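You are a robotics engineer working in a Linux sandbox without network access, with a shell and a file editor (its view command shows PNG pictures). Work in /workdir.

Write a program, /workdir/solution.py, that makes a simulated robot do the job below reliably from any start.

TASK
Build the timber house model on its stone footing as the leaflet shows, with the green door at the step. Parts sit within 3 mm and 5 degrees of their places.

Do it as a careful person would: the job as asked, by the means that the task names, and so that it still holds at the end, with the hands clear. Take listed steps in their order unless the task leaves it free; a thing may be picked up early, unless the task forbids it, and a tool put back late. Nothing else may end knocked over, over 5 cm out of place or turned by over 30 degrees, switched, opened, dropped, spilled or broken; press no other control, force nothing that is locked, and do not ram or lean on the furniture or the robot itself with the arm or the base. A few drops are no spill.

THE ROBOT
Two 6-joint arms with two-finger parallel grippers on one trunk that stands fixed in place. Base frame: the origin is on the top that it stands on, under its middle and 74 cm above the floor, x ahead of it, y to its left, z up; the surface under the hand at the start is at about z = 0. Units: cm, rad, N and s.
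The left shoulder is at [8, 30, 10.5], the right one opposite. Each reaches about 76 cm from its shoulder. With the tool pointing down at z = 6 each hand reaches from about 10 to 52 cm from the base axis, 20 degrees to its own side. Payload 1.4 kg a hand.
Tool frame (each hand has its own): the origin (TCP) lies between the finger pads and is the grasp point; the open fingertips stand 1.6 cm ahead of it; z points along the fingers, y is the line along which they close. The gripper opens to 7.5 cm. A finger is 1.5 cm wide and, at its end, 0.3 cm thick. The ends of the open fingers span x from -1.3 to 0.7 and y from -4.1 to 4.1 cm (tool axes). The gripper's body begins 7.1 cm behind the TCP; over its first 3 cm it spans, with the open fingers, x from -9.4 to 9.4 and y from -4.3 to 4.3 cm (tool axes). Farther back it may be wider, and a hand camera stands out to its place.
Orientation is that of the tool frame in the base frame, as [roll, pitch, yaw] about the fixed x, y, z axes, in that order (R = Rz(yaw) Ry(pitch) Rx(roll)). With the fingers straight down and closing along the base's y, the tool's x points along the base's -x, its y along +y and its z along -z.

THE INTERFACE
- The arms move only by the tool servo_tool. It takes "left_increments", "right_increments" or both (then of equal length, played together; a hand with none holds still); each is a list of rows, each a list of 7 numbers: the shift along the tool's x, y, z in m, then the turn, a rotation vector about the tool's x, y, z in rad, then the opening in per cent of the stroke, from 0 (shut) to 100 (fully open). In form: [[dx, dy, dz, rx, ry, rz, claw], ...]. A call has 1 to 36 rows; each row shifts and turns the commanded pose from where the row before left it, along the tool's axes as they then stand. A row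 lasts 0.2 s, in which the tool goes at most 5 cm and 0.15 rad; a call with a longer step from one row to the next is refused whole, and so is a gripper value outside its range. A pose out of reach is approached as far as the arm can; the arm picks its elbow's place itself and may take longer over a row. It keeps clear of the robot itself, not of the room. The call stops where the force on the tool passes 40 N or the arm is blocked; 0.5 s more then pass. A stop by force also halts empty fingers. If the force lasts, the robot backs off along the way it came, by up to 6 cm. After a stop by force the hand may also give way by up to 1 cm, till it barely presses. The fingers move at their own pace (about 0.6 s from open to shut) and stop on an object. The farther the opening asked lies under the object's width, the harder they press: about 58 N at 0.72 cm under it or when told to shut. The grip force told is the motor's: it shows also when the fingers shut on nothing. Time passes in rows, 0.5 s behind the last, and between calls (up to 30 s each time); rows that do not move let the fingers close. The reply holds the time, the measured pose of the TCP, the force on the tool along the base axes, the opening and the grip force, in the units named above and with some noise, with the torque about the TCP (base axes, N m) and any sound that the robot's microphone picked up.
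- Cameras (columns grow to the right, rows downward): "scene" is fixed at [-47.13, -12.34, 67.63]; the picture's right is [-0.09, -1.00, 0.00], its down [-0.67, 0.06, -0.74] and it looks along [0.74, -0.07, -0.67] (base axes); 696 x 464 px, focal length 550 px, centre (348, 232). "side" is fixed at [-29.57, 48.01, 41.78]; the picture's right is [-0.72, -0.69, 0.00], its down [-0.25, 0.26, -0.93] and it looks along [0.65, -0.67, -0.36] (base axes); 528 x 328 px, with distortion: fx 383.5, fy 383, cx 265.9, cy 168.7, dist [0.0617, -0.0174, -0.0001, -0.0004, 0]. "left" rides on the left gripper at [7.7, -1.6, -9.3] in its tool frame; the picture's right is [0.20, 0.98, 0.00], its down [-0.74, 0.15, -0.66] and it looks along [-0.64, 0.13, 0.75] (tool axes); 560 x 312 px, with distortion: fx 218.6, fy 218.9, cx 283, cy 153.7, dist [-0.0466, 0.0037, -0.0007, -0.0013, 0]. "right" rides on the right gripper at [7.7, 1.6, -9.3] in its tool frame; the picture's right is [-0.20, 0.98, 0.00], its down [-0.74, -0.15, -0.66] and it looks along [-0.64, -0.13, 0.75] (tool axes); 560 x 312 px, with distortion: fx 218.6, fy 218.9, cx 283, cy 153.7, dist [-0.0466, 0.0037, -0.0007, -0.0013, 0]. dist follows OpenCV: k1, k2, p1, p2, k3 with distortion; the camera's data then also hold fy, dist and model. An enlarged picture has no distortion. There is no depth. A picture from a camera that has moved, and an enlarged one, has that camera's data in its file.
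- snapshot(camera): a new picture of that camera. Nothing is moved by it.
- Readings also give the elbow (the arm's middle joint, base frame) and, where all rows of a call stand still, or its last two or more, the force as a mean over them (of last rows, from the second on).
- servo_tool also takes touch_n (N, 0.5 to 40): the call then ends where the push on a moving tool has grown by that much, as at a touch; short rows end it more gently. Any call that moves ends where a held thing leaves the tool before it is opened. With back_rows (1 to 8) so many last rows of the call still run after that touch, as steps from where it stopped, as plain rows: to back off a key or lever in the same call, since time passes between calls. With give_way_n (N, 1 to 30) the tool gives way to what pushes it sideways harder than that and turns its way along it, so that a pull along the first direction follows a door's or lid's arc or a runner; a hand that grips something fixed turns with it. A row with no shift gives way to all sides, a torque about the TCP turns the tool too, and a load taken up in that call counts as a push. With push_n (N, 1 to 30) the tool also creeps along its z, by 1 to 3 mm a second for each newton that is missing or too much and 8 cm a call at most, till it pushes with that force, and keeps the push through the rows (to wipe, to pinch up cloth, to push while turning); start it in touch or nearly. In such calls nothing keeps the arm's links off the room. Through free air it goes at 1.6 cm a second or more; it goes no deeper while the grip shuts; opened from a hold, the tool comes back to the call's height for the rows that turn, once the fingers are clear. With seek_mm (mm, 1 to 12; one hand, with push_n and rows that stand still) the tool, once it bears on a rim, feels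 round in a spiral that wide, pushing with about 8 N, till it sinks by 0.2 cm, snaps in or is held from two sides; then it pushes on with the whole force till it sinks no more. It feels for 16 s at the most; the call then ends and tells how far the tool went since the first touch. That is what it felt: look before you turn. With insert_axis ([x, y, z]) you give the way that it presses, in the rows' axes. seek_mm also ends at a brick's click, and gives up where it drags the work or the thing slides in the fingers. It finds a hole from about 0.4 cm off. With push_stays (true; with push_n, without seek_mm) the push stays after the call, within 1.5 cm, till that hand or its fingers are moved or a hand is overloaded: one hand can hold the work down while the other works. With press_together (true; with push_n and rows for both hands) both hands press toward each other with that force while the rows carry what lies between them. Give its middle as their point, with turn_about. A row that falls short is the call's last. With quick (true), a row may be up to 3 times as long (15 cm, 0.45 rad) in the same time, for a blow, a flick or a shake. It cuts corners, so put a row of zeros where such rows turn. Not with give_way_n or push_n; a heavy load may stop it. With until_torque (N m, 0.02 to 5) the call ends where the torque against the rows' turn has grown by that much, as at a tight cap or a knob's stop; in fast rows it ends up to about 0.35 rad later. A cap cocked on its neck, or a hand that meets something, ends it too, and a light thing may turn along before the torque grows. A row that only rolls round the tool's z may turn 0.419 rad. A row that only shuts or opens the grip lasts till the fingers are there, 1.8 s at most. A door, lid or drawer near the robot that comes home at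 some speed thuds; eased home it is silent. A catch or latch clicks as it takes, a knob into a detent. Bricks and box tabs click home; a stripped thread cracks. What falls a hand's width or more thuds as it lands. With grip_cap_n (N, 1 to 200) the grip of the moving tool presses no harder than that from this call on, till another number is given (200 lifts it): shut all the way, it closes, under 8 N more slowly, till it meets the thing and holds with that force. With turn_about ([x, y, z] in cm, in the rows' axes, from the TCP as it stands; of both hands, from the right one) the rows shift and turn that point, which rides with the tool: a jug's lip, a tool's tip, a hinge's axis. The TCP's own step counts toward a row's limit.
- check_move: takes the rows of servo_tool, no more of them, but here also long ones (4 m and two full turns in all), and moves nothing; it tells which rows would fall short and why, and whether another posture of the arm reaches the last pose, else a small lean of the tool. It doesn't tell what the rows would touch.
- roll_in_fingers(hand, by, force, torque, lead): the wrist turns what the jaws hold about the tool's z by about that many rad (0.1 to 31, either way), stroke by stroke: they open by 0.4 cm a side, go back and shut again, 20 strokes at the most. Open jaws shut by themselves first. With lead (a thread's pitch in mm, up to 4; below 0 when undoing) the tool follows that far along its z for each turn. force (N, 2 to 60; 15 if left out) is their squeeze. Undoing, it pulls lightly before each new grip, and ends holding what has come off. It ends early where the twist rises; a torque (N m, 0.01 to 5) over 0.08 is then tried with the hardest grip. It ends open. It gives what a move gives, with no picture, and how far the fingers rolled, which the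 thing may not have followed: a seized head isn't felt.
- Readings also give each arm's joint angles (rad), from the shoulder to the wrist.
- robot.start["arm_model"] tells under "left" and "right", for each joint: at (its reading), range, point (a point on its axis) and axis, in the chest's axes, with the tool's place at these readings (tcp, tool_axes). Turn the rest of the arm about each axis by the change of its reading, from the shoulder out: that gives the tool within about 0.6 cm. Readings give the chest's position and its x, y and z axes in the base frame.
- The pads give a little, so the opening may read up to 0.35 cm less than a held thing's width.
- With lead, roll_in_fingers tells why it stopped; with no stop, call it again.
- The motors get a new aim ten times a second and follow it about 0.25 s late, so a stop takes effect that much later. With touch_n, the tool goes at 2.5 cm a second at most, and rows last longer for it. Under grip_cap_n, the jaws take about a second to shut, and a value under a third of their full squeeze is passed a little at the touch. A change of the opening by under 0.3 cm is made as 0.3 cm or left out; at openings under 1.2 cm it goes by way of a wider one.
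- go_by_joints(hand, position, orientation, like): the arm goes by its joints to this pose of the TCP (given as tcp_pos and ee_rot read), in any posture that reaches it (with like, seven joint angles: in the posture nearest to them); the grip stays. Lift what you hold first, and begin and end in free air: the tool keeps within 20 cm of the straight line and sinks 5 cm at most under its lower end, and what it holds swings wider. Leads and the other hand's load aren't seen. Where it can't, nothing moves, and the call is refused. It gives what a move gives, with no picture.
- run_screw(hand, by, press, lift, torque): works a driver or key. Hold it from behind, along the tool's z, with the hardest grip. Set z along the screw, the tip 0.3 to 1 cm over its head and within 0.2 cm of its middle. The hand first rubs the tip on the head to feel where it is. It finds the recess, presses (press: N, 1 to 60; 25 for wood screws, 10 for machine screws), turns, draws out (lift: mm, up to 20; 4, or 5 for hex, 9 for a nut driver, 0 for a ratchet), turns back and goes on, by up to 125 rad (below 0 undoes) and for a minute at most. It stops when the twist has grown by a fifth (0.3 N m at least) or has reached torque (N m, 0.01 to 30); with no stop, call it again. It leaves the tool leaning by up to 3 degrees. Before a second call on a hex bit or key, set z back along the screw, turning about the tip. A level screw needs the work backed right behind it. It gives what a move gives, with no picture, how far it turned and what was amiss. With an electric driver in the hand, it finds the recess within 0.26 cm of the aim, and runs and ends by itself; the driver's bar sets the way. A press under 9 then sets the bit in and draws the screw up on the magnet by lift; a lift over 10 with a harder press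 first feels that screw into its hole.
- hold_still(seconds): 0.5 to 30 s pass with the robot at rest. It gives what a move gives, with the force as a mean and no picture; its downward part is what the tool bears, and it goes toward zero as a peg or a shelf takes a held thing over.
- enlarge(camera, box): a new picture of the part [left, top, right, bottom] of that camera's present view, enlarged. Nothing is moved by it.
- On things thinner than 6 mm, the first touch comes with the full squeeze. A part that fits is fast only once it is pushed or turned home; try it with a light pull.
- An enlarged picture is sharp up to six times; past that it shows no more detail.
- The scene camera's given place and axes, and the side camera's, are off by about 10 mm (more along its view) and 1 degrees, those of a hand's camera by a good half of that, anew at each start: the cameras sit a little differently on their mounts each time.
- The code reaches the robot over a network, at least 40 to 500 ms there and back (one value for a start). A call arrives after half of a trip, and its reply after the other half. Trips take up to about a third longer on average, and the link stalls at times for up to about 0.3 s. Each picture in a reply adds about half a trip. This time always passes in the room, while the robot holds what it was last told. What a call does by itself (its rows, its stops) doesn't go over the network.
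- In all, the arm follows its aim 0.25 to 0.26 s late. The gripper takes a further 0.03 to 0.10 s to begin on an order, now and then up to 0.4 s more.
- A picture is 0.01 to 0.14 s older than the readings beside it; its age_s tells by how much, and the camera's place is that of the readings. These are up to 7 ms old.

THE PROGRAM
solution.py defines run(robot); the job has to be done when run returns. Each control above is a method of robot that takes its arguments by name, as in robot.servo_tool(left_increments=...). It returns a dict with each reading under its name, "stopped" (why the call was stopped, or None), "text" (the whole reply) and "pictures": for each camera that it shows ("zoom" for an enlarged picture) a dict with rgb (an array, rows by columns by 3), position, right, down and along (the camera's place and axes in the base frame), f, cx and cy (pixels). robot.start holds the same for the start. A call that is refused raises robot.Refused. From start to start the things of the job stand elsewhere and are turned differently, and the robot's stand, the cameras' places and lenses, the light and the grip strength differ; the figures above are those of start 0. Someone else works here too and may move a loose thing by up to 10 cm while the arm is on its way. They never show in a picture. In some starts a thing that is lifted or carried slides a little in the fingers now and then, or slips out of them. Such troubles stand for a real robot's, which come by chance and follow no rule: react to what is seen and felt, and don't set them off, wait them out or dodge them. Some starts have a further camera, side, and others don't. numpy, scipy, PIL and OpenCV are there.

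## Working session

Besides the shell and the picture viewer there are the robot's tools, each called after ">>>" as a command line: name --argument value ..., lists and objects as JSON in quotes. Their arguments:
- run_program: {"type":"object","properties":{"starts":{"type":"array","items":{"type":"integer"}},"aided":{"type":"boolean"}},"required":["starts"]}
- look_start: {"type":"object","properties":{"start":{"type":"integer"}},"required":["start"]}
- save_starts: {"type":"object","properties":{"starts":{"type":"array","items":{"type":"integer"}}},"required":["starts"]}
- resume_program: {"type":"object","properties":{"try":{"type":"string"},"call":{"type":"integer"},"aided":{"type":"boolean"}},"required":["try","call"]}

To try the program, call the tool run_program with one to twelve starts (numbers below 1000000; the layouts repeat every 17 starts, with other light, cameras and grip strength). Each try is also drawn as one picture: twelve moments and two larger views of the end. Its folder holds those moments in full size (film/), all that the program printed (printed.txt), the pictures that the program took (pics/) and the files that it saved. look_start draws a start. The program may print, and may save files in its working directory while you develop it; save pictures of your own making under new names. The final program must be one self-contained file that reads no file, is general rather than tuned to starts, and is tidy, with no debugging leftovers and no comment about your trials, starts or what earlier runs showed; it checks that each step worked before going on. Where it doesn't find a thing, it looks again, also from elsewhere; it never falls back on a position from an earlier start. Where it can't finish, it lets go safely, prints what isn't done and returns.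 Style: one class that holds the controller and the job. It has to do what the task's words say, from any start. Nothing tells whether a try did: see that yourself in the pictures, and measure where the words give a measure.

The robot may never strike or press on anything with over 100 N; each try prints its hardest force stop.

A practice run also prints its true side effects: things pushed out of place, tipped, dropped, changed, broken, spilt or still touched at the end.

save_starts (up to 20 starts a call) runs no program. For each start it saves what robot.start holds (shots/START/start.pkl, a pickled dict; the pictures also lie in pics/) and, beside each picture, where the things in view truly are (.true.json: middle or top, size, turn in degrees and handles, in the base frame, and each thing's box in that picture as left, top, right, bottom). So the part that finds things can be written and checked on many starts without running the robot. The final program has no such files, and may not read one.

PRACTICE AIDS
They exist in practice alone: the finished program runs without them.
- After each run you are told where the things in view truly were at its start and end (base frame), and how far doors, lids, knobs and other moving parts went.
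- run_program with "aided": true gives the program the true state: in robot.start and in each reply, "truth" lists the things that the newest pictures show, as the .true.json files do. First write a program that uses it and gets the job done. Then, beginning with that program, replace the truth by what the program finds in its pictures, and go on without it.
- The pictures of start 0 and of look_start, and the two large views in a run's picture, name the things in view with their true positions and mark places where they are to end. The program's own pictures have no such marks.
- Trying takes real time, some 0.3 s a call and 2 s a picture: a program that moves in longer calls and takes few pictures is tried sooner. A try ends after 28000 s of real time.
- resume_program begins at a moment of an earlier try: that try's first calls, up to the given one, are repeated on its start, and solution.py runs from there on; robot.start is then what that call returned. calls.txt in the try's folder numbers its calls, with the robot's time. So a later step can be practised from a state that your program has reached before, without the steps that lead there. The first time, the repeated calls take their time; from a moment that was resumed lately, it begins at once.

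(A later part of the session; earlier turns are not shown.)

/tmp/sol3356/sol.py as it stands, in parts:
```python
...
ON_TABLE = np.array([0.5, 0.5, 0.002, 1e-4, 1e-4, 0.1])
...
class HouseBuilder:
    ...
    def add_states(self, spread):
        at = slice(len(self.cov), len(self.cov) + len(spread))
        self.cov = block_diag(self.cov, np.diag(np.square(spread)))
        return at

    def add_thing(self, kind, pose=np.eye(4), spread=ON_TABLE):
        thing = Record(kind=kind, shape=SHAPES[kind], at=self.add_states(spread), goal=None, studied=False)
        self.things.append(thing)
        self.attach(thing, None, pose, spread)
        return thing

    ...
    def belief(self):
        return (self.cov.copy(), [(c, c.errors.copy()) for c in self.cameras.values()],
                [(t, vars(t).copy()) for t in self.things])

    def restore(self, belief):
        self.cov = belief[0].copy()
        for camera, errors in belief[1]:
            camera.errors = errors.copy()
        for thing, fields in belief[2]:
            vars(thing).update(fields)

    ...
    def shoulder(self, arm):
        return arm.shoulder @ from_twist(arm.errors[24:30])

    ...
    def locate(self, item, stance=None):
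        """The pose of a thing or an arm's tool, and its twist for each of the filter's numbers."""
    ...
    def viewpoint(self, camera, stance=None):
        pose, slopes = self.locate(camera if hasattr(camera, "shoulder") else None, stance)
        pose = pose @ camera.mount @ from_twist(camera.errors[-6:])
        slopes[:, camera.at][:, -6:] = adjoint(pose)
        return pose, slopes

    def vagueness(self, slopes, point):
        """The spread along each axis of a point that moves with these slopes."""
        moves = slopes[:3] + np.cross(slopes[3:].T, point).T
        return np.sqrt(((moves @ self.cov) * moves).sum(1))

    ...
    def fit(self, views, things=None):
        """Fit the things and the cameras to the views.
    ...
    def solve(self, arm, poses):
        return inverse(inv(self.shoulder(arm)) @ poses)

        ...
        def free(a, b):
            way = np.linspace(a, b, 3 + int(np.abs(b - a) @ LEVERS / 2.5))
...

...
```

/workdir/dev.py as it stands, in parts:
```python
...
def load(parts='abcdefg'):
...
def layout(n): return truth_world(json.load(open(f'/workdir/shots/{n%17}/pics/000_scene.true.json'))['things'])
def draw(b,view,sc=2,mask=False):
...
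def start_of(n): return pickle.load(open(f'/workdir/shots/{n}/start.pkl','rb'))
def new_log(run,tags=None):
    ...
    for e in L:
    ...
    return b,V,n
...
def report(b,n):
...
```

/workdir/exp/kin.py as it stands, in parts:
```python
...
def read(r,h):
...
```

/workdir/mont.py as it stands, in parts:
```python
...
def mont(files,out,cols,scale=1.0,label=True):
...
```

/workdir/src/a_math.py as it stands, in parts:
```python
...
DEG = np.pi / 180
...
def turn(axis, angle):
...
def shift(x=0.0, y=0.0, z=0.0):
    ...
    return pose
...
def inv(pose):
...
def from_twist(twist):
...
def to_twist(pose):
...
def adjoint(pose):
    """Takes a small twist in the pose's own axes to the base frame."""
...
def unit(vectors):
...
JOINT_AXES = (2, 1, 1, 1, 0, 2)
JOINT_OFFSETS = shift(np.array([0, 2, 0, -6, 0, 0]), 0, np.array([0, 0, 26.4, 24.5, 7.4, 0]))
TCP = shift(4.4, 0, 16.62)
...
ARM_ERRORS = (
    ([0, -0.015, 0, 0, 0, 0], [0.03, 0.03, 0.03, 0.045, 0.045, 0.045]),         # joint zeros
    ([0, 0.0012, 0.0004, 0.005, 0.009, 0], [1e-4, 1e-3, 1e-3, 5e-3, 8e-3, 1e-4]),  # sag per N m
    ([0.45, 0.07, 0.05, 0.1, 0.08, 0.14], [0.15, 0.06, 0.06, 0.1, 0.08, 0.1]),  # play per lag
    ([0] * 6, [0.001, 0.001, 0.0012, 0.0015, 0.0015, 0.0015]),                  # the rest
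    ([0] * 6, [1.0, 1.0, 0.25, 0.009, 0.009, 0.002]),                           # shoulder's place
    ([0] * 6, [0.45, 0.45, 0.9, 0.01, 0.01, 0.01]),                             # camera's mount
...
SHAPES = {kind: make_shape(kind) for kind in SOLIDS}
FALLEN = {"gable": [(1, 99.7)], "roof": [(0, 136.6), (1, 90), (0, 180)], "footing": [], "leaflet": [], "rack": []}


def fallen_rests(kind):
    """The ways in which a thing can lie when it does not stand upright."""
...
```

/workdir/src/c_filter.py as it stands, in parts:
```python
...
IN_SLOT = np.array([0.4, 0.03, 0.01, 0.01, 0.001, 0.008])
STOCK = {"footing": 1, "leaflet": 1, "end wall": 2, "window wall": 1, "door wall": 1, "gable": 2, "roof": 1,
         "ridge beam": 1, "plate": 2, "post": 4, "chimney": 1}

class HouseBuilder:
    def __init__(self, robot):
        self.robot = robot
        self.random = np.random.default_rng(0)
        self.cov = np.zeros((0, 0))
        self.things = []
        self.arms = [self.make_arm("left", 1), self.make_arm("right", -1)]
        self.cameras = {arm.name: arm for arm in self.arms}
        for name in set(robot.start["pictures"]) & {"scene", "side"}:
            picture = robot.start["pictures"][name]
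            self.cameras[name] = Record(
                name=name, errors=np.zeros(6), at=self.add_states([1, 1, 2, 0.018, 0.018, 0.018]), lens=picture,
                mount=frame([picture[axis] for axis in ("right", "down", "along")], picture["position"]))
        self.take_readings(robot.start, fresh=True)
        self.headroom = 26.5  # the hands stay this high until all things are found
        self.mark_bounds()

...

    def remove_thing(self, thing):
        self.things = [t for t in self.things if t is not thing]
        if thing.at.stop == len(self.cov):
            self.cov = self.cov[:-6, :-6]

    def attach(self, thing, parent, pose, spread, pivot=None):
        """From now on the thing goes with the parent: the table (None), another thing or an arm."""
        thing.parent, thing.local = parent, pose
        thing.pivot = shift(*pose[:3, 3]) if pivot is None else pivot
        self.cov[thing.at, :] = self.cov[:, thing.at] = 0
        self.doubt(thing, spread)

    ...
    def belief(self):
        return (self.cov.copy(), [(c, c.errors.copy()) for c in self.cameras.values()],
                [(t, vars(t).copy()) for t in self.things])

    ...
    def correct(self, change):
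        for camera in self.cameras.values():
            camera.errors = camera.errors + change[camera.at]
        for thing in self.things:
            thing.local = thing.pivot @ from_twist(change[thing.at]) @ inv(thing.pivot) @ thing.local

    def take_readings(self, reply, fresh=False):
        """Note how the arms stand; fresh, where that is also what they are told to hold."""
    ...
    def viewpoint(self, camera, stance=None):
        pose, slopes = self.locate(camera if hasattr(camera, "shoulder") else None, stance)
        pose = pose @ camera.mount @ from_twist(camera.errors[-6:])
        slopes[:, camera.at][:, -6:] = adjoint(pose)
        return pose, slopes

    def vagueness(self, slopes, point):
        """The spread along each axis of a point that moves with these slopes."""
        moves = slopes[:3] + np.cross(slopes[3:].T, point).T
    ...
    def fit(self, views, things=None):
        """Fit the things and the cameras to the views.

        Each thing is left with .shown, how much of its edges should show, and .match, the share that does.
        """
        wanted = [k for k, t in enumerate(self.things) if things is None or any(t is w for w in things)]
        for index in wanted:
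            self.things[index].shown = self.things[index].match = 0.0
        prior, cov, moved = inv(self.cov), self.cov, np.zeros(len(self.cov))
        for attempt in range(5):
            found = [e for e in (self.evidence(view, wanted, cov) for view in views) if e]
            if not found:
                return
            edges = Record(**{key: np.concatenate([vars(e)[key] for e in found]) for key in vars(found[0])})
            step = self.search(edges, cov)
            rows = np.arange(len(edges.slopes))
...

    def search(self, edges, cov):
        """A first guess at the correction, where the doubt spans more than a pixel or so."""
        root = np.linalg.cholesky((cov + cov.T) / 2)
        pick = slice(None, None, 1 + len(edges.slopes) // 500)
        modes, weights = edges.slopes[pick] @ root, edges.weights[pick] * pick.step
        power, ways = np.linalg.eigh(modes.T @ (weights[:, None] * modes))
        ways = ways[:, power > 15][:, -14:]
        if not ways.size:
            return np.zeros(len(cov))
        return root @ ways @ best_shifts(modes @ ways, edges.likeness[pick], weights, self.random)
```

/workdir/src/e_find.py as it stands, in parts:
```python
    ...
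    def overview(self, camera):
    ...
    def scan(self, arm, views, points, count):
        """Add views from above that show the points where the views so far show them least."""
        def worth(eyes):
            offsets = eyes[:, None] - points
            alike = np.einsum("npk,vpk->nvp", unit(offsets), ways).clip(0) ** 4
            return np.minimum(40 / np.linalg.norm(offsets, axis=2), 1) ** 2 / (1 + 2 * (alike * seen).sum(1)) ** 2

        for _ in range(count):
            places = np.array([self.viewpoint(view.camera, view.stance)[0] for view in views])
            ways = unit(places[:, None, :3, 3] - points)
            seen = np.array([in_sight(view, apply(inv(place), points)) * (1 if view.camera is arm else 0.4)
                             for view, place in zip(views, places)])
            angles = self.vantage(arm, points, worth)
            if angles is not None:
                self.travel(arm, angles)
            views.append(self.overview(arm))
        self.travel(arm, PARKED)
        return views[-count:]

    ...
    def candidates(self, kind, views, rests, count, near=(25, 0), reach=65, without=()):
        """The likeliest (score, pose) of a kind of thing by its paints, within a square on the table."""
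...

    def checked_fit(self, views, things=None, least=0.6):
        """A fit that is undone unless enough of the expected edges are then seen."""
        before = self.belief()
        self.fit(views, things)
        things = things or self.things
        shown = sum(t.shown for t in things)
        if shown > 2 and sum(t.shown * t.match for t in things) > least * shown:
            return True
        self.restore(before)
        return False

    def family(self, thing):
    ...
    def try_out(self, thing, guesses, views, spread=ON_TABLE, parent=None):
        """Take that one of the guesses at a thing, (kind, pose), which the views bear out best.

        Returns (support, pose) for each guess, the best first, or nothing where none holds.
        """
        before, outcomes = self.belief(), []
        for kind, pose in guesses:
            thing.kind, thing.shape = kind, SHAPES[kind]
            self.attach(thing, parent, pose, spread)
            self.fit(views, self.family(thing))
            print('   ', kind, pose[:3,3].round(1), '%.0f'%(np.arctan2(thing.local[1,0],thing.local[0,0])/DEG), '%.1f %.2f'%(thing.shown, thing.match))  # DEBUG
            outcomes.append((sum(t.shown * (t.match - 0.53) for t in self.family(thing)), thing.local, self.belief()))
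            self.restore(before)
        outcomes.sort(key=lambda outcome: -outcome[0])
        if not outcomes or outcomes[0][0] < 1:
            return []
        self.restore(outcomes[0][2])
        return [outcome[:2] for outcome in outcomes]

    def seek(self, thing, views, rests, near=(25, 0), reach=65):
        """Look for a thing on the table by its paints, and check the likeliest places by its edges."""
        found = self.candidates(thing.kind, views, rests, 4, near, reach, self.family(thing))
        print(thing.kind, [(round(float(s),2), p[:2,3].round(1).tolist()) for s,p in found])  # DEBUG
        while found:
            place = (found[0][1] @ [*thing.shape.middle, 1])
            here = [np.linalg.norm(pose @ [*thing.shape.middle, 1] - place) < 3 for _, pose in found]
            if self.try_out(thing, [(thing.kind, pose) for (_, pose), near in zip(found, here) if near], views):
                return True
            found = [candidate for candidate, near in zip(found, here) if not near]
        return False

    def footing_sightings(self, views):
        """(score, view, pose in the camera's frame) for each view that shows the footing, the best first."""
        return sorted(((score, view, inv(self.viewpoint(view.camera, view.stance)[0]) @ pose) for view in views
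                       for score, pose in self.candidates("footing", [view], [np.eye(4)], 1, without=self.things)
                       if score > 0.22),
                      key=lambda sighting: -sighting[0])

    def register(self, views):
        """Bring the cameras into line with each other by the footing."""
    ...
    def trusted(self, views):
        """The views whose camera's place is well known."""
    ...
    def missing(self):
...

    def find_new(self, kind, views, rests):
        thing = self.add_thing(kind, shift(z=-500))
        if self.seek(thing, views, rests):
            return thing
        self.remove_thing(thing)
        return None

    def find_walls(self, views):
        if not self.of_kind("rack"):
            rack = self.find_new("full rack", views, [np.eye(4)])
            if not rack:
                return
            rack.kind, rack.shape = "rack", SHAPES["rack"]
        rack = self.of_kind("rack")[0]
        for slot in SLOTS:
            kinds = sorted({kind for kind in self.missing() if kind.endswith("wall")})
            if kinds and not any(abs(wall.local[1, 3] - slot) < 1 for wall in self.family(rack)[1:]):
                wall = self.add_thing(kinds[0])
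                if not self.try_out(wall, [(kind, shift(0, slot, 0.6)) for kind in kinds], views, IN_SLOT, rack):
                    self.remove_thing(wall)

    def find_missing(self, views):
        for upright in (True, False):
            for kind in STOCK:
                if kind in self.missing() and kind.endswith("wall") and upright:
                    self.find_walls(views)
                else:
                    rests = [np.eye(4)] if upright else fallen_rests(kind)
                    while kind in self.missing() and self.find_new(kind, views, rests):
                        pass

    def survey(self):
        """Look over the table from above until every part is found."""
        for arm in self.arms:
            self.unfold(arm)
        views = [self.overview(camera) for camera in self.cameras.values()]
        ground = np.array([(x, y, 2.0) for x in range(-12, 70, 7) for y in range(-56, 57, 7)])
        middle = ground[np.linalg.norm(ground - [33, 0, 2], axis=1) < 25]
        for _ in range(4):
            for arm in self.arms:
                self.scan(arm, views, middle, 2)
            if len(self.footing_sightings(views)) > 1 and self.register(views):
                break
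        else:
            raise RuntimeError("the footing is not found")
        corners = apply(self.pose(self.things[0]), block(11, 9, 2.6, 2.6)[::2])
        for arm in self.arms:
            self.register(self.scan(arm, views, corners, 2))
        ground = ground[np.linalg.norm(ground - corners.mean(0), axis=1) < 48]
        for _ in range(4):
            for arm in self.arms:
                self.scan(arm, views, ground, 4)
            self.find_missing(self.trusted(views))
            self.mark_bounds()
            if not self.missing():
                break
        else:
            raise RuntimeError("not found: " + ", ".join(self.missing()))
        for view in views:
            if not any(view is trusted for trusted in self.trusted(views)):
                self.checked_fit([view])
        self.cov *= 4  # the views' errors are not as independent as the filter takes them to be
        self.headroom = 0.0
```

View /workdir/v/s37.png

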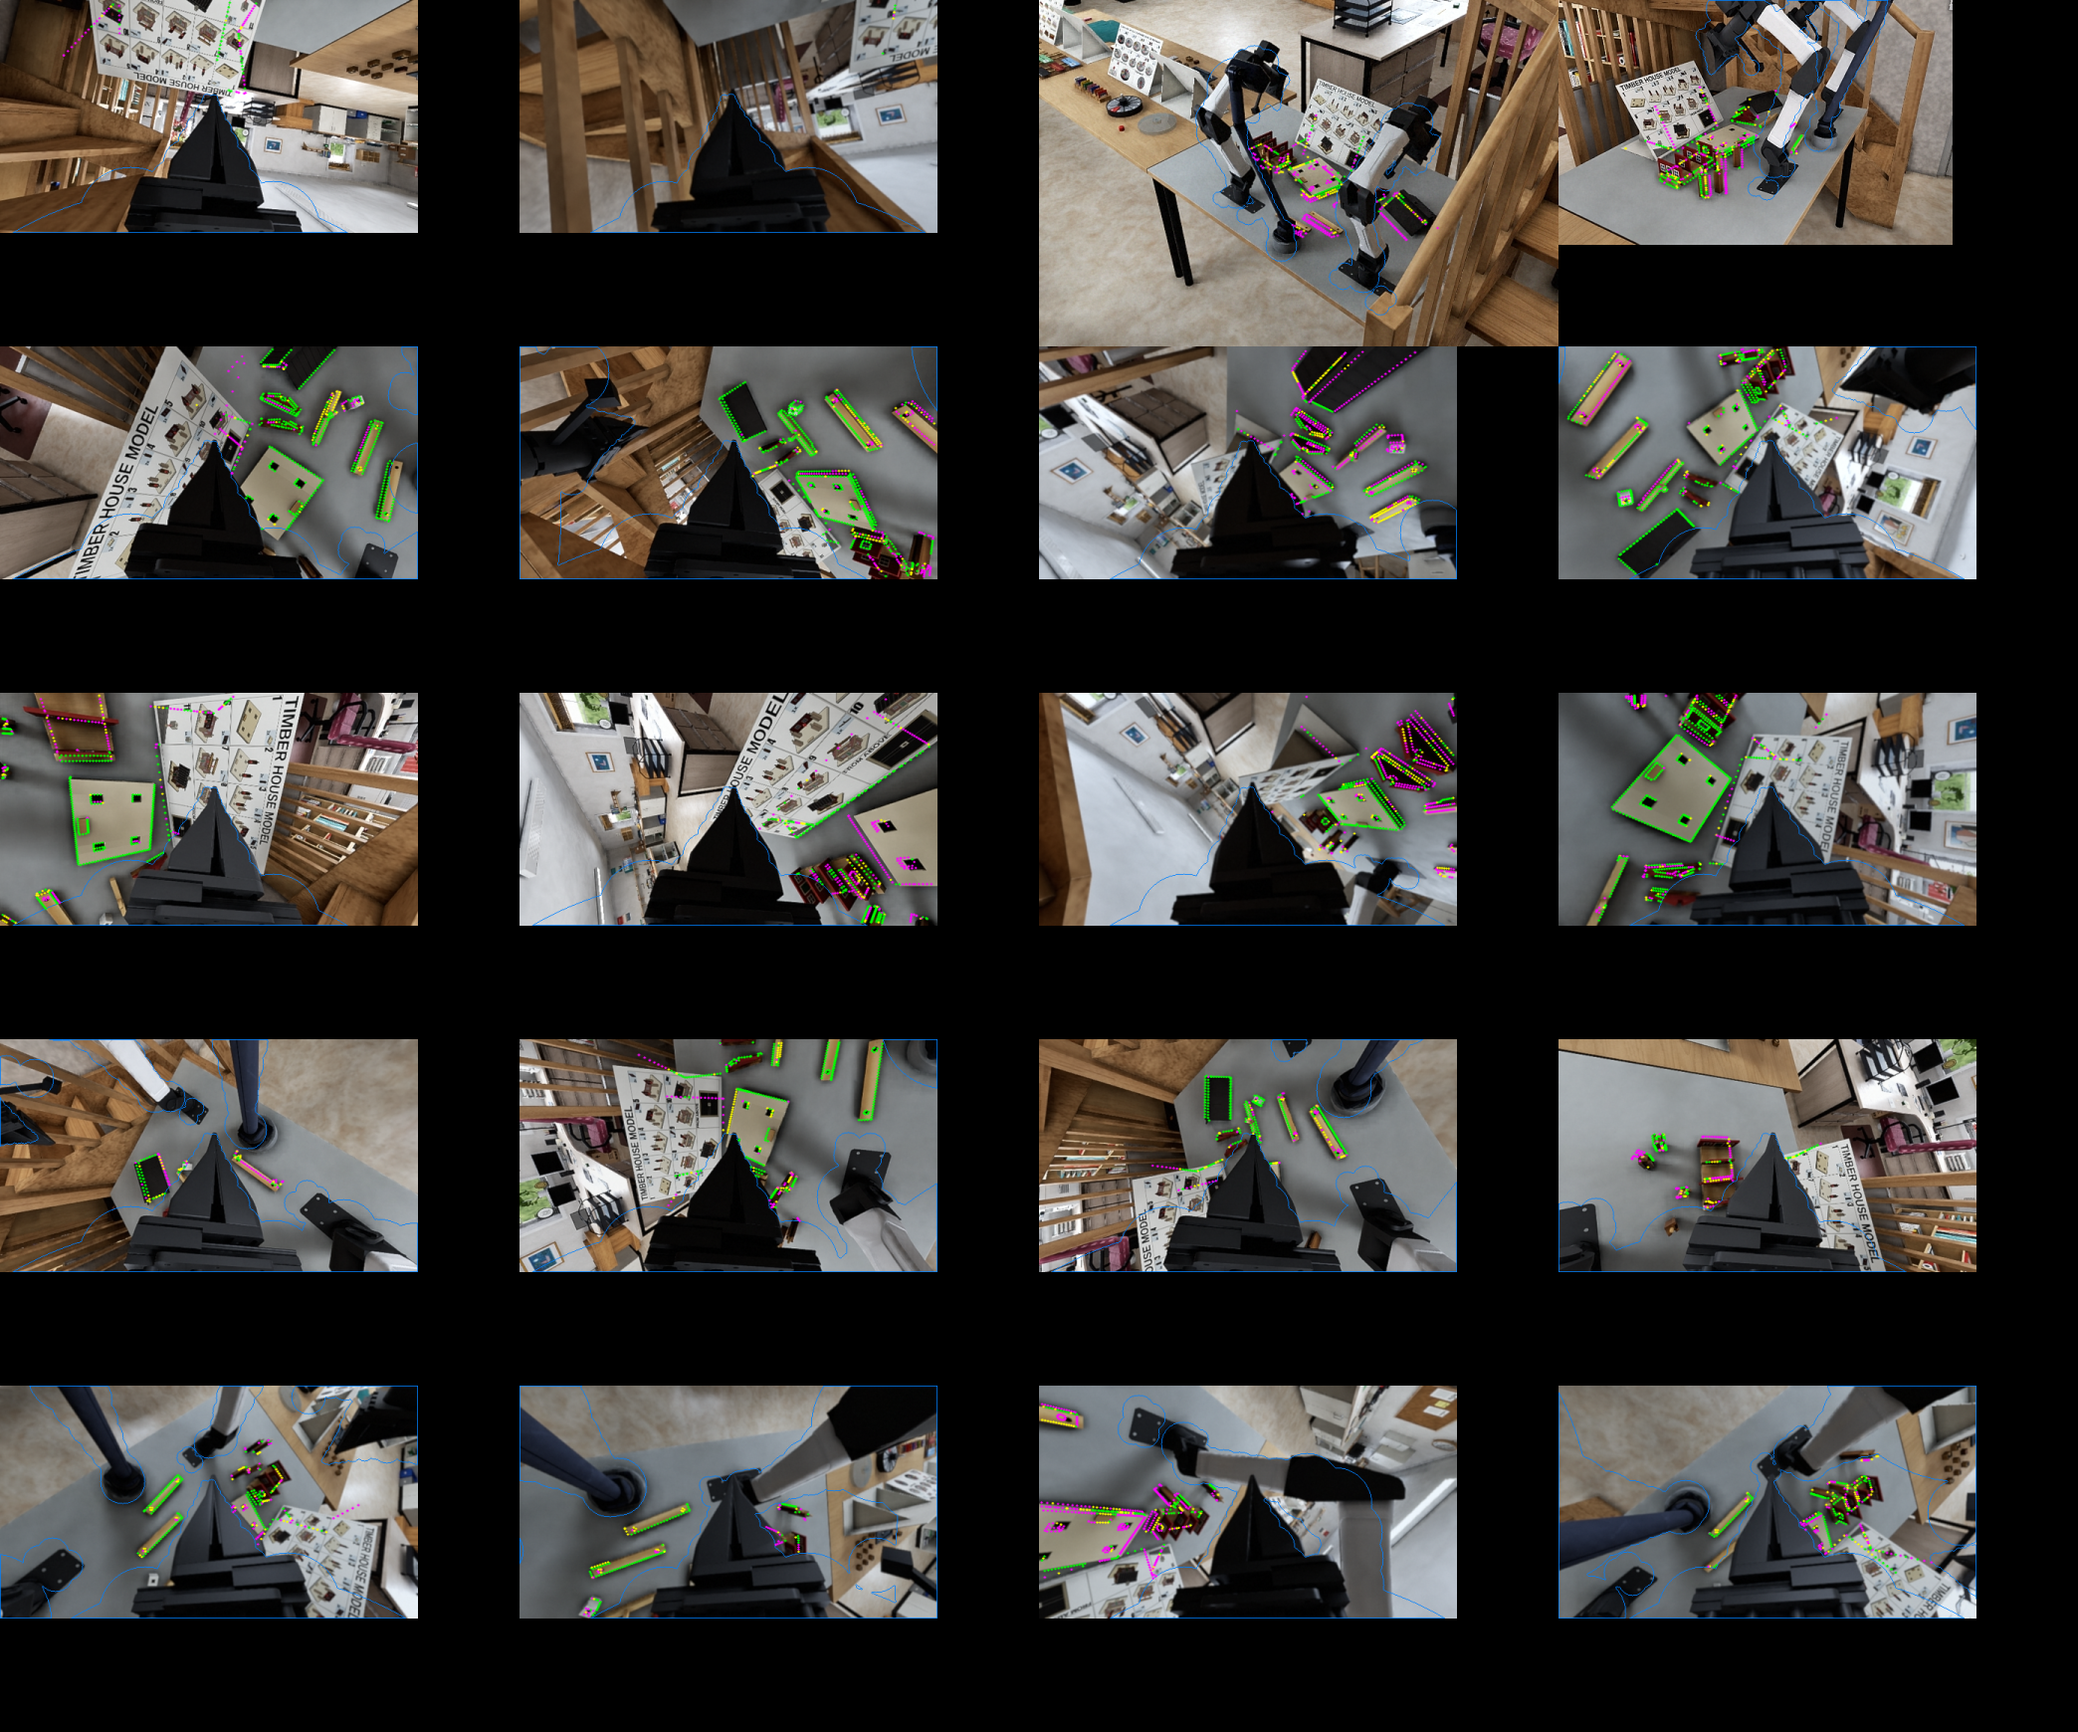

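```bash
cd /workdir && cat > /tmp/t6.py <<'EOF'
from dev import *
import io,contextlib
for run in sys.argv[1:]:
    b,V,n=new_log(run); k=len(b.cameras)+4
    W=layout(n)
    for kk,T in W: b.add_thing(kk,T,ON_TABLE*[.1,.1,1,1,1,.1])
    with contextlib.redirect_stdout(io.StringIO()): b.register(V[:k+4])
    def m(v):
        bb=b.belief(); b.cov=b.cov*1e-4; b.fit([v]); s=sum(t.shown for t in b.things); r=sum(t.shown*t.match for t in b.things)/max(s,1e-6); b.restore(bb); return '%.2f'%r
    def vg(v):
        eye,sl=b.viewpoint(v.camera,v.stance); return '%.2f'%b.vagueness(sl-b.locate(b.things[0])[1],(eye@[0,-10,35,1])[:3]).max()
    print(n,'vague',*[vg(v) for v in V[2:]]); print(n,'pre  ',*[m(v) for v in V[2:]])
    for v in V[2:]: b.checked_fit([v])
    print(n,'post ',*[m(v) for v in V[2:]])
    for a in b.arms: print(a.name,(a.errors.reshape(6,6)*[[1000]*6,[1000]*6,[1]*6,[1000]*6,[1,1,1,1000,1000,1000],[1,1,1,1000,1000,1000]])[[0,1,2,4,5]].round(1).tolist())
EOF
(./py /tmp/t6.py 014_start37 014_start42 > /tmp/o1 & ./py /tmp/t6.py 014_start49 014_start35 > /tmp/o2; wait); cat /tmp/o1 /tmp/o2
```

```text
37 vague 1.63 1.19 0.24 0.18 0.25 0.13 0.14 0.35 0.17 0.10 0.26 0.23 0.25 0.28 0.35 0.36 0.46 0.30
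37 pre   0.22 0.84 0.80 0.73 0.29 0.77 0.80 0.44 0.55 0.80 0.50 0.71 0.67 0.62 0.23 0.23 0.32 0.38
37 post  0.82 0.90 0.92 0.85 0.72 0.86 0.82 0.86 0.62 0.86 0.95 0.35 0.92 0.79 0.79 0.80 0.83 0.72
left [[5.9, 21.3, -9.7, -70.3, 0.0, 1.6], [0.0, 0.0, 1.7, 4.2, 9.3, -0.0], [0.5, 0.1, 0.2, -0.3, -0.1, 0.1], [-2.0, -0.2, 0.9, 8.4, -11.7, 0.0], [0.2, 0.2, 0.1, -5.5, -9.5, -12.0]]
right [[1.0, -4.7, 29.7, -42.3, -0.3, 46.2], [0.0, 1.3, 0.6, 13.6, 28.9, -0.0], [0.2, 0.1, 0.1, 0.1, -0.1, 0.0], [-0.4, -0.3, 0.2, 8.4, -34.3, 0.0], [-0.3, 0.4, 0.2, -5.5, -3.7, 10.2]]
42 vague 1.82 0.39 0.17 0.68 0.23 0.09 0.18 0.15 0.15 0.08 0.41 0.58 0.25 0.44 0.35 0.22 0.23 0.35
42 pre   0.36 0.90 0.79 0.86 0.60 0.77 0.85 0.84 0.70 0.79 0.99 0.95 0.82 0.91 0.63 0.79 0.82 0.66
42 post  0.86 0.91 0.93 0.92 0.79 0.81 0.86 0.84 0.71 0.84 0.94 0.94 0.89 0.92 0.76 0.83 0.83 0.79
left [[1.4, 15.3, -16.7, 52.7, 9.0, 56.5], [0.0, 0.2, -0.6, -6.6, 16.1, 0.0], [0.6, 0.0, -0.0, 0.2, 0.2, 0.4], [0.8, -0.1, -0.2, 4.0, -22.1, 0.0], [0.2, -0.2, 0.7, 3.8, 7.6, -13.5]]
right [[5.4, 2.3, 10.3, 25.9, 23.3, -21.9], [0.0, 0.8, -0.2, 5.9, 22.2, 0.0], [0.6, 0.0, 0.1, 0.2, 0.1, 0.1], [0.6, 0.0, 0.1, 2.9, -11.7, 0.0], [0.1, 0.1, -1.2, 2.4, 2.2, 3.1]]
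49 vague 1.82 0.61 0.14 0.09 0.11 0.17 0.09 0.10 0.18 0.10 0.11 0.19 0.16 0.14 0.22 0.26 0.21 0.22
49 pre   0.19 0.91 0.81 0.75 0.69 0.71 0.90 0.79 0.67 0.58 0.69 0.80 0.62 0.75 0.67 0.73 0.64 0.55
49 post  0.82 0.91 0.87 0.85 0.73 0.78 0.88 0.85 0.67 0.59 0.80 0.91 0.88 0.92 0.92 0.75 0.67 0.69
left [[-10.8, 4.7, -9.2, 3.3, -44.8, 18.3], [0.0, 1.8, 1.5, 10.7, 12.4, 0.0], [-0.1, 0.0, 0.0, -0.1, 0.3, -0.1], [0.1, -0.3, -0.1, -4.0, -34.9, -0.0], [0.3, -0.5, 0.7, -7.4, 8.5, -9.7]]
right [[-6.0, -21.0, 19.7, -58.7, 10.5, 35.1], [0.0, 3.1, 1.8, 16.5, 31.2, 0.0], [0.3, 0.0, 0.2, 0.2, 0.1, 0.1], [-1.0, -0.2, 0.6, 16.5, -15.7, -0.0], [0.7, -0.7, 0.9, 8.6, 15.4, -1.1]]
35 vague 1.63 0.29 0.14 0.10 0.26 0.11 0.15 0.08 0.13 0.10 0.08 0.21 0.08 0.18 0.24 0.36 0.36 0.46
35 pre   0.31 0.81 0.85 0.84 0.58 0.72 0.85 0.81 0.61 0.83 0.85 0.76 0.84 0.84 0.72 0.81 0.83 0.74
35 post  0.88 0.84 0.85 0.93 0.80 0.82 0.87 0.82 0.67 0.85 0.90 0.77 0.90 0.83 0.83 0.46 0.22 0.19
left [[-5.9, 10.4, -4.4, -49.4, -4.9, -49.1], [0.0, 0.6, 1.3, 15.2, 25.6, -0.0], [0.6, 0.2, 0.1, -0.0, 0.2, 0.1], [-1.0, 0.2, 0.2, 1.0, -25.9, -0.0], [-0.3, 0.6, -1.3, 8.0, 4.3, 14.4]]
right [[18.5, 8.3, 21.9, 15.9, 38.7, 26.8], [0.0, 1.4, 0.5, 1.8, 9.3, -0.0], [0.3, 0.0, 0.1, 0.1, 0.0, 0.0], [0.9, -0.9, 0.5, -6.7, -29.7, 0.1], [-0.2, -0.1, 0.7, 1.7, 5.2, 6.7]]
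```

```bash
cd /workdir && cat > exp/freecam.py <<'EOF'
from dev import *
import io,contextlib
for run in sys.argv[1:]:
    b,V,n=new_log(run,lambda e:e['tag'].endswith('.0'))
    for kk,T in layout(n): b.add_thing(kk,T,ON_TABLE*[.06,.06,1,1,1,.05])
    with contextlib.redirect_stdout(io.StringIO()): b.register(V)
    out=[]
    for v in V:
        if v.camera.name not in('left','right'): continue
        arm=v.camera; P=b.viewpoint(arm,v.stance)[0]; best=None; N=len(b.cov); bb=b.belief()
        for s in (1,.4,1.6):
            cam=Record(name='free',errors=np.zeros(6),mount=P,at=b.add_states(np.array([.5,.5,.5,.015,.015,.015])*s)); b.cameras['free']=cam
            w=Record(**{**vars(v),'camera':cam,'stance':None}); b.fit([w]); sh=sum(t.shown for t in b.things); m=sum(t.shown*t.match for t in b.things)/max(sh,1e-6)
            if best is None or m>best[0]: best=(m,sh,b.viewpoint(cam)[0],b.cov[cam.at,cam.at].copy())
            del b.cameras['free']; b.restore(bb)
        out.append(dict(arm=arm.name,stance=vars(v.stance),match=best[0],shown=best[1],pose=best[2],cov=best[3]))
    print(run,' '.join('%.2f/%d'%(o['match'],o['shown']) for o in out)); pickle.dump(out,open(f'runs/{run}/free.pkl','wb'))
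EOF
(./py exp/freecam.py 014_start3{4,5,7} 013_start1{7,8} > /tmp/o1 & ./py exp/freecam.py 014_start4{2,8,9} 013_start3{1,2} > /tmp/o2; wait); cat /tmp/o1 /tmp/o2
```

```text
014_start34 0.54/16 0.85/24 0.91/133 0.88/124 0.83/134 0.82/94 0.43/143 0.92/159 0.80/170 0.85/168 0.87/108 0.88/89 0.85/43 0.26/53 0.83/98 0.81/50 0.76/77 0.77/82
014_start35 0.79/8 1.00/1 0.87/190 0.93/128 0.81/113 0.82/204 0.87/119 0.84/94 0.78/141 0.85/187 0.90/93 0.82/97 0.90/123 0.88/8 0.81/106 0.84/68 0.87/60 0.96/11
014_start37 0.00/0 0.00/0 0.91/127 0.87/192 0.73/135 0.86/191 0.86/85 0.88/77 0.72/136 0.86/152 0.94/41 0.92/93 0.89/84 0.89/47 0.81/90 0.80/46 0.85/111 0.76/83
013_start17 0.88/73 0.85/133 0.87/88 0.87/89 0.78/71 0.90/113 0.89/199 0.90/130 0.89/118 0.84/89 0.89/124 0.89/171
013_start18 0.90/127 0.94/107 0.88/9 0.92/34 0.91/139 0.92/173 0.87/78 0.78/144 0.45/38 0.76/93 0.88/82 0.81/198
014_start42 0.84/37 0.00/0 0.93/141 0.92/169 0.79/114 0.81/202 0.87/137 0.84/92 0.75/119 0.85/156 1.00/6 0.95/30 0.88/143 0.92/80 0.79/40 0.81/91 0.83/40 0.76/60
014_start48 0.96/34 0.91/78 0.90/168 0.90/170 0.84/169 0.79/150 0.86/155 0.94/112 0.89/206 0.83/125 0.90/103 0.86/86 0.86/62 0.75/69 0.74/94 0.93/63 0.77/71 0.79/74
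014_start49 0.86/1 0.99/5 0.88/145 0.85/188 0.80/138 0.78/149 0.93/116 0.85/133 0.82/97 0.75/133 0.83/108 0.92/46 0.87/61 0.93/79 0.92/72 0.88/4 0.77/43 0.74/73
013_start31 0.86/117 0.82/106 0.79/65 0.90/81 0.87/126 0.92/128 0.86/208 0.88/197 0.82/130 0.84/98 0.89/126 0.87/247
013_start32 0.86/135 0.91/115 0.86/27 0.90/71 0.85/106 0.88/193 0.84/134 0.83/106 0.84/14 0.83/61 0.85/126 0.82/168
```

```bash
cd /workdir && cat > exp/regress.py <<'EOF'
from dev import *
from scipy.optimize import least_squares
D=[]
for f in sorted(glob.glob('runs/01[34]*/free.pkl')):
    L=pickle.load(open(f,'rb'))
    for a,side in(('left',1),('right',-1)):
        o=[e for e in L if e['arm']==a and e['match']>.7 and e['shown']>40]
        D.append((f[5:16],side,o))
b=HouseBuilder(Record(start=start_of(1)))
exp,spr=np.concatenate(ARM_ERRORS,axis=1)
def links(q,off):
    P=np.eye(4); out=[]
    for k,ax in enumerate(JOINT_AXES): P=P@JOINT_OFFSETS[k]@from_twist(off[k])@turn(ax,q[k]); out.append(P)
    return P
def model(side,e,x,extra):
    s=e['stance']; q=s['read']+x[:6]+x[6:12]*s['torque']+x[12:18]*s['lag']; off=np.zeros((6,6))
    for (kind,k),v in extra:
        if kind=='tanh': q[k]+=v*np.tanh(s['torque'][k]/.1)
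        if kind=='gain': q[k]+=v*(s['read'][k]-[0,0,1.4,1,0,0][k])
        if kind=='sin2': q[k]+=v*np.sin(2*s['read'][k])
        if kind=='cos': q[k]+=v*(np.cos(s['read'][k]-[0,0,1.4,1,0,0][k])-1)
        if kind[0]=='o': off[k,int(kind[1])]+=v
    arm=b.arms[side<0]
    return arm.shoulder@from_twist(x[24:30])@links(q,off)@TCP@arm.mount@from_twist(x[30:36])
def lin(side,o,feats):
    x=exp.copy()
    for it in range(3):
        A=[];r=[];C=[]
        for e in o:
            P=model(side,e,x,[]); J=[]
            for i in range(36): d=np.zeros(36); d[i]=1e-5; J.append(to_twist(inv(P)@model(side,e,x+d,[]))/1e-5)
            for f in feats: J.append(to_twist(inv(P)@model(side,e,x,[(f,1e-5)]))/1e-5)
            J=np.array(J).T; Cv=e['cov']*4+J[:,18:24]@np.diag(spr[18:24]**2)@J[:,18:24].T
            W=inv(np.linalg.cholesky(Cv)); J[:,18:24]=0; A.append(W@J); r.append(W@(to_twist(inv(P)@e['pose'])+J[:,:36]@(x-exp)))
        A=np.vstack(A); r=np.concatenate(r); a=A[:,:36]
        x=exp+np.linalg.solve(a.T@a+np.diag(spr**-2.),a.T@r)
    return A,r,x
feats=[(k,j) for k in('tanh','gain','sin2','cos') for j in range(6)]+[('o%d'%i,j) for i in range(6) for j in range(1,6)]
R=[lin(s,o,feats) for _,s,o in D]
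pickle.dump((D,feats,R),open('/tmp/reg.pkl','wb'))
EOF
./py exp/regress.py && cat > /tmp/t7.py <<'EOF'
from dev import *
D,feats,R=pickle.load(open('/tmp/reg.pkl','rb')); exp,spr=np.concatenate(ARM_ERRORS,axis=1)
names=[(g,j) for g in('zero','sag','play','rest','sh','mount') for j in range(6)]+feats
def nll(mu,sd):
    t=0;c=0
    for A,r,x in R:
        S=(A*sd**2)@A.T+np.eye(len(r)); e=r-A@mu; m=e@np.linalg.solve(S,e); c+=m; t+=m+np.linalg.slogdet(S)[1]
    return t/2,c
mu=np.zeros(len(names)); sd=np.r_[spr,np.zeros(len(feats))]
print('n',sum(len(r) for _,r,_ in R),nll(mu,sd))
from scipy.optimize import minimize
for step in range(9):
    base=nll(mu,sd)[0]; res=[]
    for i,nm in enumerate(names):
        if nm[0]=='rest': continue
        sc=spr[i] if i<36 else .2 if nm[0] in('o0','o1','o2') else .01
        H=g=0;P=[]
        for A,r,x in R:
            s0=sd.copy(); s0[i]=0; S=(A*s0**2)@A.T+np.eye(len(r)); m0=mu.copy(); m0[i]=0; a=np.linalg.solve(S,A[:,i]); P.append((a@A[:,i],a@(r-A@m0)))
        h,g=np.array(P).T
        f=lambda m,s:.5*(np.log(1+s*s*h)+m*m*h-2*m*g-s*s*(g-m*h)**2/(1+s*s*h)).sum()
        o=min(((f(m,s),m,s) for s in sc*np.array([0,.2,.5,1,1.5,2,3,5,10]) for m in [(g/(1+s*s*h)).sum()/((h/(1+s*s*h)).sum()+1e-9)]))
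        res.append((o[0]-f(mu[i],sd[i]),i,o[1],o[2]))
    res.sort(); print(' | '.join('%s %.0f m=%.4f s=%.4f'%(names[i],d,m,s) for d,i,m,s in res[:3])); _,i,mu[i],sd[i]=res[0][0],res[0][1],res[0][2],res[0][3]
    print('   ',nll(mu,sd))
EOF
sed -i 's/_,i,mu\[i\],sd\[i\]=res\[0\]\[0\],res\[0\]\[1\],res\[0\]\[2\],res\[0\]\[3\]/i=res[0][1]; mu[i],sd[i]=res[0][2:]/' /tmp/t7.py; ./py /tmp/t7.py
```

```text
n 798 (np.float64(1626.6915033554737), np.float64(1257.6151678308995))
('sh', 4) -44 m=-0.0199 s=0.0090 | ('o5', 2) -28 m=0.0042 s=0.0100 | ('o3', 1) -25 m=0.0002 s=0.0050
    (np.float64(1583.0490379699586), np.float64(1170.3302370598697))
('o5', 2) -28 m=0.0042 s=0.0100 | ('sin2', 0) -24 m=-0.0005 s=0.0020 | ('o3', 1) -23 m=0.0004 s=0.0050
    (np.float64(1554.9537178413148), np.float64(1083.3835745501117))
('sh', 1) -21 m=-0.0559 s=0.2000 | ('zero', 1) -18 m=0.0208 s=0.0060 | ('cos', 0) -13 m=0.0003 s=0.0050
    (np.float64(1534.0512175733202), np.float64(1104.21416187313))
('zero', 1) -19 m=0.0211 s=0.0060 | ('sin2', 0) -13 m=-0.0008 s=0.0020 | ('zero', 0) -11 m=-0.0022 s=0.0060
    (np.float64(1515.3364804200612), np.float64(1116.0018230249939))
('sin2', 0) -13 m=-0.0008 s=0.0020 | ('cos', 0) -12 m=0.0004 s=0.0050 | ('zero', 0) -12 m=-0.0022 s=0.0060
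    (np.float64(1501.8676594417661), np.float64(1068.7266680908826))
('zero', 0) -12 m=-0.0020 s=0.0060 | ('zero', 2) -12 m=0.0042 s=0.0000 | ('play', 4) -10 m=0.0120 s=0.2400
    (np.float64(1489.7102825357692), np.float64(1093.8745404312433))
('zero', 2) -12 m=0.0041 s=0.0000 | ('play', 4) -10 m=0.0084 s=0.2400 | ('tanh', 5) -8 m=-0.0022 s=0.0100
    (np.float64(1477.9415624724634), np.float64(1105.857933113031))
('play', 4) -10 m=0.0044 s=0.2400 | ('tanh', 5) -10 m=-0.0023 s=0.0100 | ('cos', 0) -8 m=0.0006 s=0.0050
    (np.float64(1467.7168688797847), np.float64(1063.7425231811142))
('tanh', 5) -9 m=-0.0023 s=0.0100 | ('play', 0) -8 m=-0.2114 s=0.3000 | ('zero', 4) -7 m=0.0030 s=0.0225
    (np.float64(1458.335095628548), np.float64(1022.7830483472407))
```

```bash
cd /workdir && python - <<'EOF'
s=open('/workdir/src/a_math.py').read()
s=s.replace("([0, -0.015, 0, 0, 0, 0], [0.03, 0.03, 0.03, 0.045, 0.045, 0.045]),         # joint zeros","([0, 0.005, 0, 0, 0, 0], [0.015, 0.025, 0.025, 0.045, 0.045, 0.045]),        # joint zeros")
s=s.replace("([0, 0.0012, 0.0004, 0.005, 0.009, 0], [1e-4, 1e-3, 1e-3, 5e-3, 8e-3, 1e-4])","([0, 0.0012, 0.0004, 0.006, 0.013, 0], [1e-4, 1e-3, 1e-3, 6e-3, 0.01, 1e-4])")
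s=s.replace("([0] * 6, [1.0, 1.0, 0.25, 0.009, 0.009, 0.002]),                           #","([0, 0, 0, 0, -0.012, 0], [0.9, 0.5, 0.35, 0.009, 0.013, 0.002]),           #")
open('/workdir/src/a_math.py','w').write(s)

s=open('/workdir/src/c_filter.py').read()
s=s.replace("        self.things = []\n","        self.things = []\n        self.stances = []  # those of earlier views that are still in use\n")
i=s.index("    def remove_thing(");j=s.index("    def attach(")
s=s[:i]+'''    def remove(self, item):
        """Strike a thing or a kept stance from the filter."""
        self.things = [t for t in self.things if t is not item]
        self.stances = [s for s in self.stances if s is not item]
        self.cov = np.delete(np.delete(self.cov, item.at, 0), item.at, 1)
        for later in self.things + self.stances:
            if later.at.start > item.at.start:
                later.at = slice(later.at.start - 6, later.at.stop - 6)

    def keep(self, view):
        """Keep a view for use after its arm has moved on: it gets small errors of its own."""
        view.stance = Record(**vars(view.stance), errors=np.zeros(6), at=self.add_states([0.12] * 3 + [0.003] * 3))
        self.stances.append(view.stance)
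        return view

'''+s[j:]
s=s.replace("[(c, c.errors.copy()) for c in self.cameras.values()]","[(c, c.errors.copy()) for c in [*self.cameras.values(), *self.stances]]")
s=s.replace("""        for camera in self.cameras.values():
            camera.errors = camera.errors + change""","""        for camera in [*self.cameras.values(), *self.stances]:
            camera.errors = camera.errors + change""")
s=s.replace("""        slopes[:, camera.at][:, -6:] = adjoint(pose)
""","""        slopes[:, camera.at][:, -6:] = adjoint(pose)
        if hasattr(stance, "errors"):
            pose = pose @ from_twist(stance.errors)
            slopes[:, stance.at] = adjoint(pose)
""")
i=s.index("        for index in wanted:\n            weights = edges.weights * edges.telling");j=s.index("    def search(")
s=s[:i]+'''        hits = [np.minimum(2 * (edges.likeness * np.exp(-0.5 * ((misses - aside) / gate[:, None]) ** 2)).max(1), 1)
                for aside in (0, -10, -5, 5, 10)]
        chance = 0.8 * np.mean(hits[1:], axis=0)
        for index in wanted:
            weights = edges.weights * edges.telling * (edges.thing == index)
            thing = self.things[index]
            thing.shown = weights @ (1 - chance)
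            thing.match = weights @ (hits[0] - chance) / max(thing.shown, 1e-6)

'''+s[j:]
open('/workdir/src/c_filter.py','w').write(s)

s=open('/workdir/src/e_find.py').read()
s=s.replace("self.remove_thing(","self.remove(")
s=s.replace("            views.append(self.overview(arm))\n","            views.append(self.keep(self.overview(arm)))\n")
s=s.replace("return np.minimum(40 / np.linalg.norm(offsets, axis=2), 1) ** 2 / (1","return np.minimum(40 / np.linalg.norm(offsets, axis=2), 1) ** 2 * unit(offsets)[..., 2] / (1")
s=s.replace("things=None, least=0.6)","things=None, least=0.5)").replace("t.match - 0.53","t.match - 0.45")
i=s.index("    def seek(");j=s.index("    def footing_sightings(")
s=s[:i]+'''    def seek(self, thing, views, near=(25, 0), reach=65, rivals=()):
        """Look for a thing on the table by its paints, and check the likeliest places by its edges."""
        kind, middle = thing.kind, [*thing.shape.middle, 1]
        found = self.candidates(kind, views, [np.eye(4)] + fallen_rests(kind), 6, near, reach, self.family(thing))
        print(thing.kind, [(round(float(s),2), p[:2,3].round(1).tolist()) for s,p in found])  # DEBUG
        while found:
            here = [np.linalg.norm((pose - found[0][1]) @ middle) < 3.5 for _, pose in found]
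            guesses = [(name, pose @ turn(2, yaw * DEG)) for (_, pose), close in zip(found, here) if close
                       for name in (kind, *rivals) for yaw in ALIKE.get(kind, [0]) if yaw == 0 or pose[2, 2] > 0.9]
            if self.try_out(thing, guesses, views, ON_TABLE * [*[max(1, thing.shape.radius / 8)] * 2, 1, 1, 1, 1]):
                return True
            found = [candidate for candidate, close in zip(found, here) if not close]
        return False

'''+s[j:]
i=s.index("    def find_new(");j=s.index("    def find_walls(")
s=s[:i]+'''    def find_new(self, kind, views):
        rivals = {"plate", "ridge beam"} & set(self.missing()) - {kind} if kind in ("plate", "ridge beam") else ()
        thing = self.add_thing(kind, shift(z=-500))
        if self.seek(thing, views, rivals=rivals):
            return thing
        self.remove(thing)
        return None

'''+s[j:]
s=s.replace('self.find_new("full rack", views, [np.eye(4)])','self.find_new("full rack", views)')
i=s.index("    def find_missing(");j=s.index("    def survey(")
s=s[:i]+'''    def find_missing(self, views):
        for kind in STOCK:
            if kind.endswith("wall"):
                if kind in self.missing():
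                    self.find_walls(self.trusted(views))
            else:
                while kind in self.missing() and self.find_new(kind, self.trusted(views)):
                    pass

'''+s[j:]
s=s.replace("            self.find_missing(self.trusted(views))","            self.find_missing(views)")
i=s.index("        for view in views:\n            if not any(view is trusted")
s=s[:i]+'''        for view in views:
            if view.stance is None:
                self.checked_fit([view])
        for stance in self.stances:
            self.remove(stance)
        self.headroom = 0.0
'''
s=s.replace("views = [self.overview(camera) for camera in self.cameras.values()]","views = [self.overview(camera) for camera in self.fixed]")
open('/workdir/src/e_find.py','w').write(s)

s=open('/workdir/src/c_filter.py').read()
s=s.replace("        self.take_readings(robot.start, fresh=True)\n","        self.fixed = list(self.cameras.values())[2:]\n        self.take_readings(robot.start, fresh=True)\n")
s=s.replace('for name in set(robot.start["pictures"]) & {"scene", "side"}:','for name in sorted(set(robot.start["pictures"]) & {"scene", "side"}):')
s=s.replace('''STOCK = {"footing": 1, "leaflet": 1, "end wall": 2, "window wall": 1, "door wall": 1, "gable": 2, "roof": 1,
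         "ridge beam": 1, "plate": 2, "post": 4, "chimney": 1}''','''STOCK = {"footing": 1, "roof": 1, "plate": 2, "ridge beam": 1, "leaflet": 1, "end wall": 2, "window wall": 1,
         "door wall": 1, "gable": 2, "post": 4, "chimney": 1}
ALIKE = {"post": (0, 30, 60), "chimney": (0, 30, 60), "leaflet": (0, 180)}  # turns that paints alone do not tell''')
open('/workdir/src/c_filter.py','w').write(s)
s=open('/workdir/src/a_math.py').read()
s=s.replace('''"footing": [], "leaflet": [], "rack": []}''','''"footing": [], "leaflet": [],
          "rack": [], "full rack": []}''')
open('/workdir/src/a_math.py','w').write(s)
EOF
cat > /tmp/t3.py <<'EOF'
from dev import *
for run in sys.argv[1:]:
    b,V,n=new_log(run); V=V[2:]; k=len(b.cameras)+2
    for v in V:
        if v.camera.name in('left','right'): b.keep(v)
    t=time.time(); b.register(V[:k]); b.register(V[k:k+2]); b.register(V[k+2:k+4])
    T=b.trusted(V); print(len(V),len(T)); b.find_missing(V); report(b,n); print(time.time()-t)
    mont([draw(b,v,1,True) for v in V[k-4:]],f'v/s{n}.png',4,.75)
EOF
(./py /tmp/t3.py 014_start34 014_start37 014_start42 > /tmp/o1 & ./py /tmp/t3.py 014_start48 014_start49 014_start35 > /tmp/o2; wait); grep -h -A1 gauge /tmp/o1 /tmp/o2; grep -h '^    leaflet' /tmp/o1 /tmp/o2 | paste - -
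```

```text
34 footin 0.0/0|roof 0.1/-0|plate 0.1/1|ridge  0.1/0|plate 0.1/1|leaflet@[49.  0.]|rack 0.5/0|door w 0.1/0|end wa 0.2/0|window 0.2/1|end wa 0.2/0|gable 0.0/-1|gable 0.1/1|post 11.4/38 BAD|post 0.2/0|post 0.2/3|post 0.2/3|chimne 0.2/-4  [] gauge [-0.06 -0.18 -0.01]
61.080565452575684
--
37 footin 0.0/0|roof 0.1/0|ridge  0.1/1|plate 0.1/0|plate 0.1/1|leaflet@[57. 21.]|rack 0.2/1|end wa 0.2/1|window 0.2/1|end wa 0.1/1|door w 0.2/1|gable 0.1/-0|gable 0.2/-0|post 0.1/2|post 0.4/0|post 0.1/11|post 0.3/1|chimne 0.1/1  [] gauge [-0.79 -0.18  0.01]
56.21383714675903
--
42 footin 0.0/0|roof 0.4/1|ridge  0.3/0|plate 0.3/0|plate 0.3/0|leaflet@[61. 15.]|rack 0.6/-0|end wa 0.1/0|window 0.2/0|end wa 0.2/-0|door w 0.3/-1|gable 0.3/1|gable 0.2/1|post 0.2/1|post 0.1/3|post 0.2/-2|post 75.3/-5 BAD|chimne 0.4/-2  [] gauge [ 0.5  -0.32  0.02]
63.35584807395935
--
48 footin 0.0/0|roof 0.0/-1|plate 0.1/0|ridge  0.1/-0|plate 0.3/-1|leafle 0.2/-0|rack 0.7/0|end wa 0.1/0|window 0.2/0|end wa 0.3/0|door w 0.1/0|gable 0.1/0|gable 0.1/1|post 0.1/-1|post 0.1/-6|post 0.1/-0|post 0.1/-0|chimney@[ 55. -46.]  [] gauge [ 0.96 -0.03 -0.  ]
61.553210973739624
--
49 footin 0.0/0|roof 0.2/0|plate 0.3/0|ridge  0.3/-0|plate 0.3/-0|leaflet@[60. -8.]|gable 0.2/-0|gable 0.3/-1|post 0.3/1|post 0.3/2|post 0.2/2|post 0.4/6|chimne 0.2/14 BAD MISSING ['end wall', 'window wall', 'door wall'] gauge [-0.41  0.32  0.  ]
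64.81461811065674
--
35 footin 0.0/0|roof 0.1/0|ridge  0.1/0|plate 0.1/-0|plate 0.1/0|leaflet@[60. 16.]|rack 0.1/-0|door w 0.2/-0|end wa 0.1/-0|window 0.1/-0|end wa 0.1/0|gable 0.1/-0|gable 0.1/1|post 0.0/0|post 0.1/-10|post 0.2/-1|post 0.2/-1 MISSING ['chimney'] gauge [-0.08  0.29  0.01]
60.992608308792114
    leaflet [48.8 -1.4  0. ] -43 211.9 0.92	    leaflet [48.8 -1.4  0. ] 137 227.8 0.45
    leaflet [-8.9 37.1  0. ] -92 92.1 0.09	    leaflet [-8.9 37.1  0. ] 89 77.2 0.12
    leaflet [59.2 20.8  0. ] 87 155.5 0.48	    leaflet [59.2 20.8  0. ] -93 178.6 0.69
    leaflet [-3.  47.5  0. ] 102 68.9 0.11	    leaflet [-3.  47.5  0. ] -77 45.4 0.14
    leaflet [-3.  63.8  0. ] 91 12.9 0.03	    leaflet [-3.  63.8  0. ] -84 10.2 0.05
    leaflet [71.  34.2  0. ] 13 165.8 0.16	    leaflet [71.  34.2  0. ] -158 150.6 0.26
    leaflet [63.6 23.8  0. ] 84 150.7 0.26	    leaflet [63.6 23.8  0. ] -95 180.9 0.35
    leaflet [60.6 13.4  0. ] 90 168.7 0.46	    leaflet [60.6 13.4  0. ] -91 195.1 0.91
    leaflet [47.3 -1.4  0. ] -48 220.0 0.90	    leaflet [47.3 -1.4  0. ] 132 205.6 0.48
    leaflet [-6.  20.8  0. ] -108 96.7 0.06	    leaflet [-6.  20.8  0. ] 71 62.5 0.08
    leaflet [ 71.  -19.1   0. ] -171 76.3 0.17	    leaflet [ 71.  -19.1   0. ] 5 109.4 0.10
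    leaflet [62.1 -8.8  0. ] 89 179.8 0.47	    leaflet [62.1 -8.8  0. ] -91 196.8 0.79
    leaflet [54.7 14.9  0. ] -91 188.9 0.72	    leaflet [54.7 14.9  0. ] 88 197.5 0.41
```

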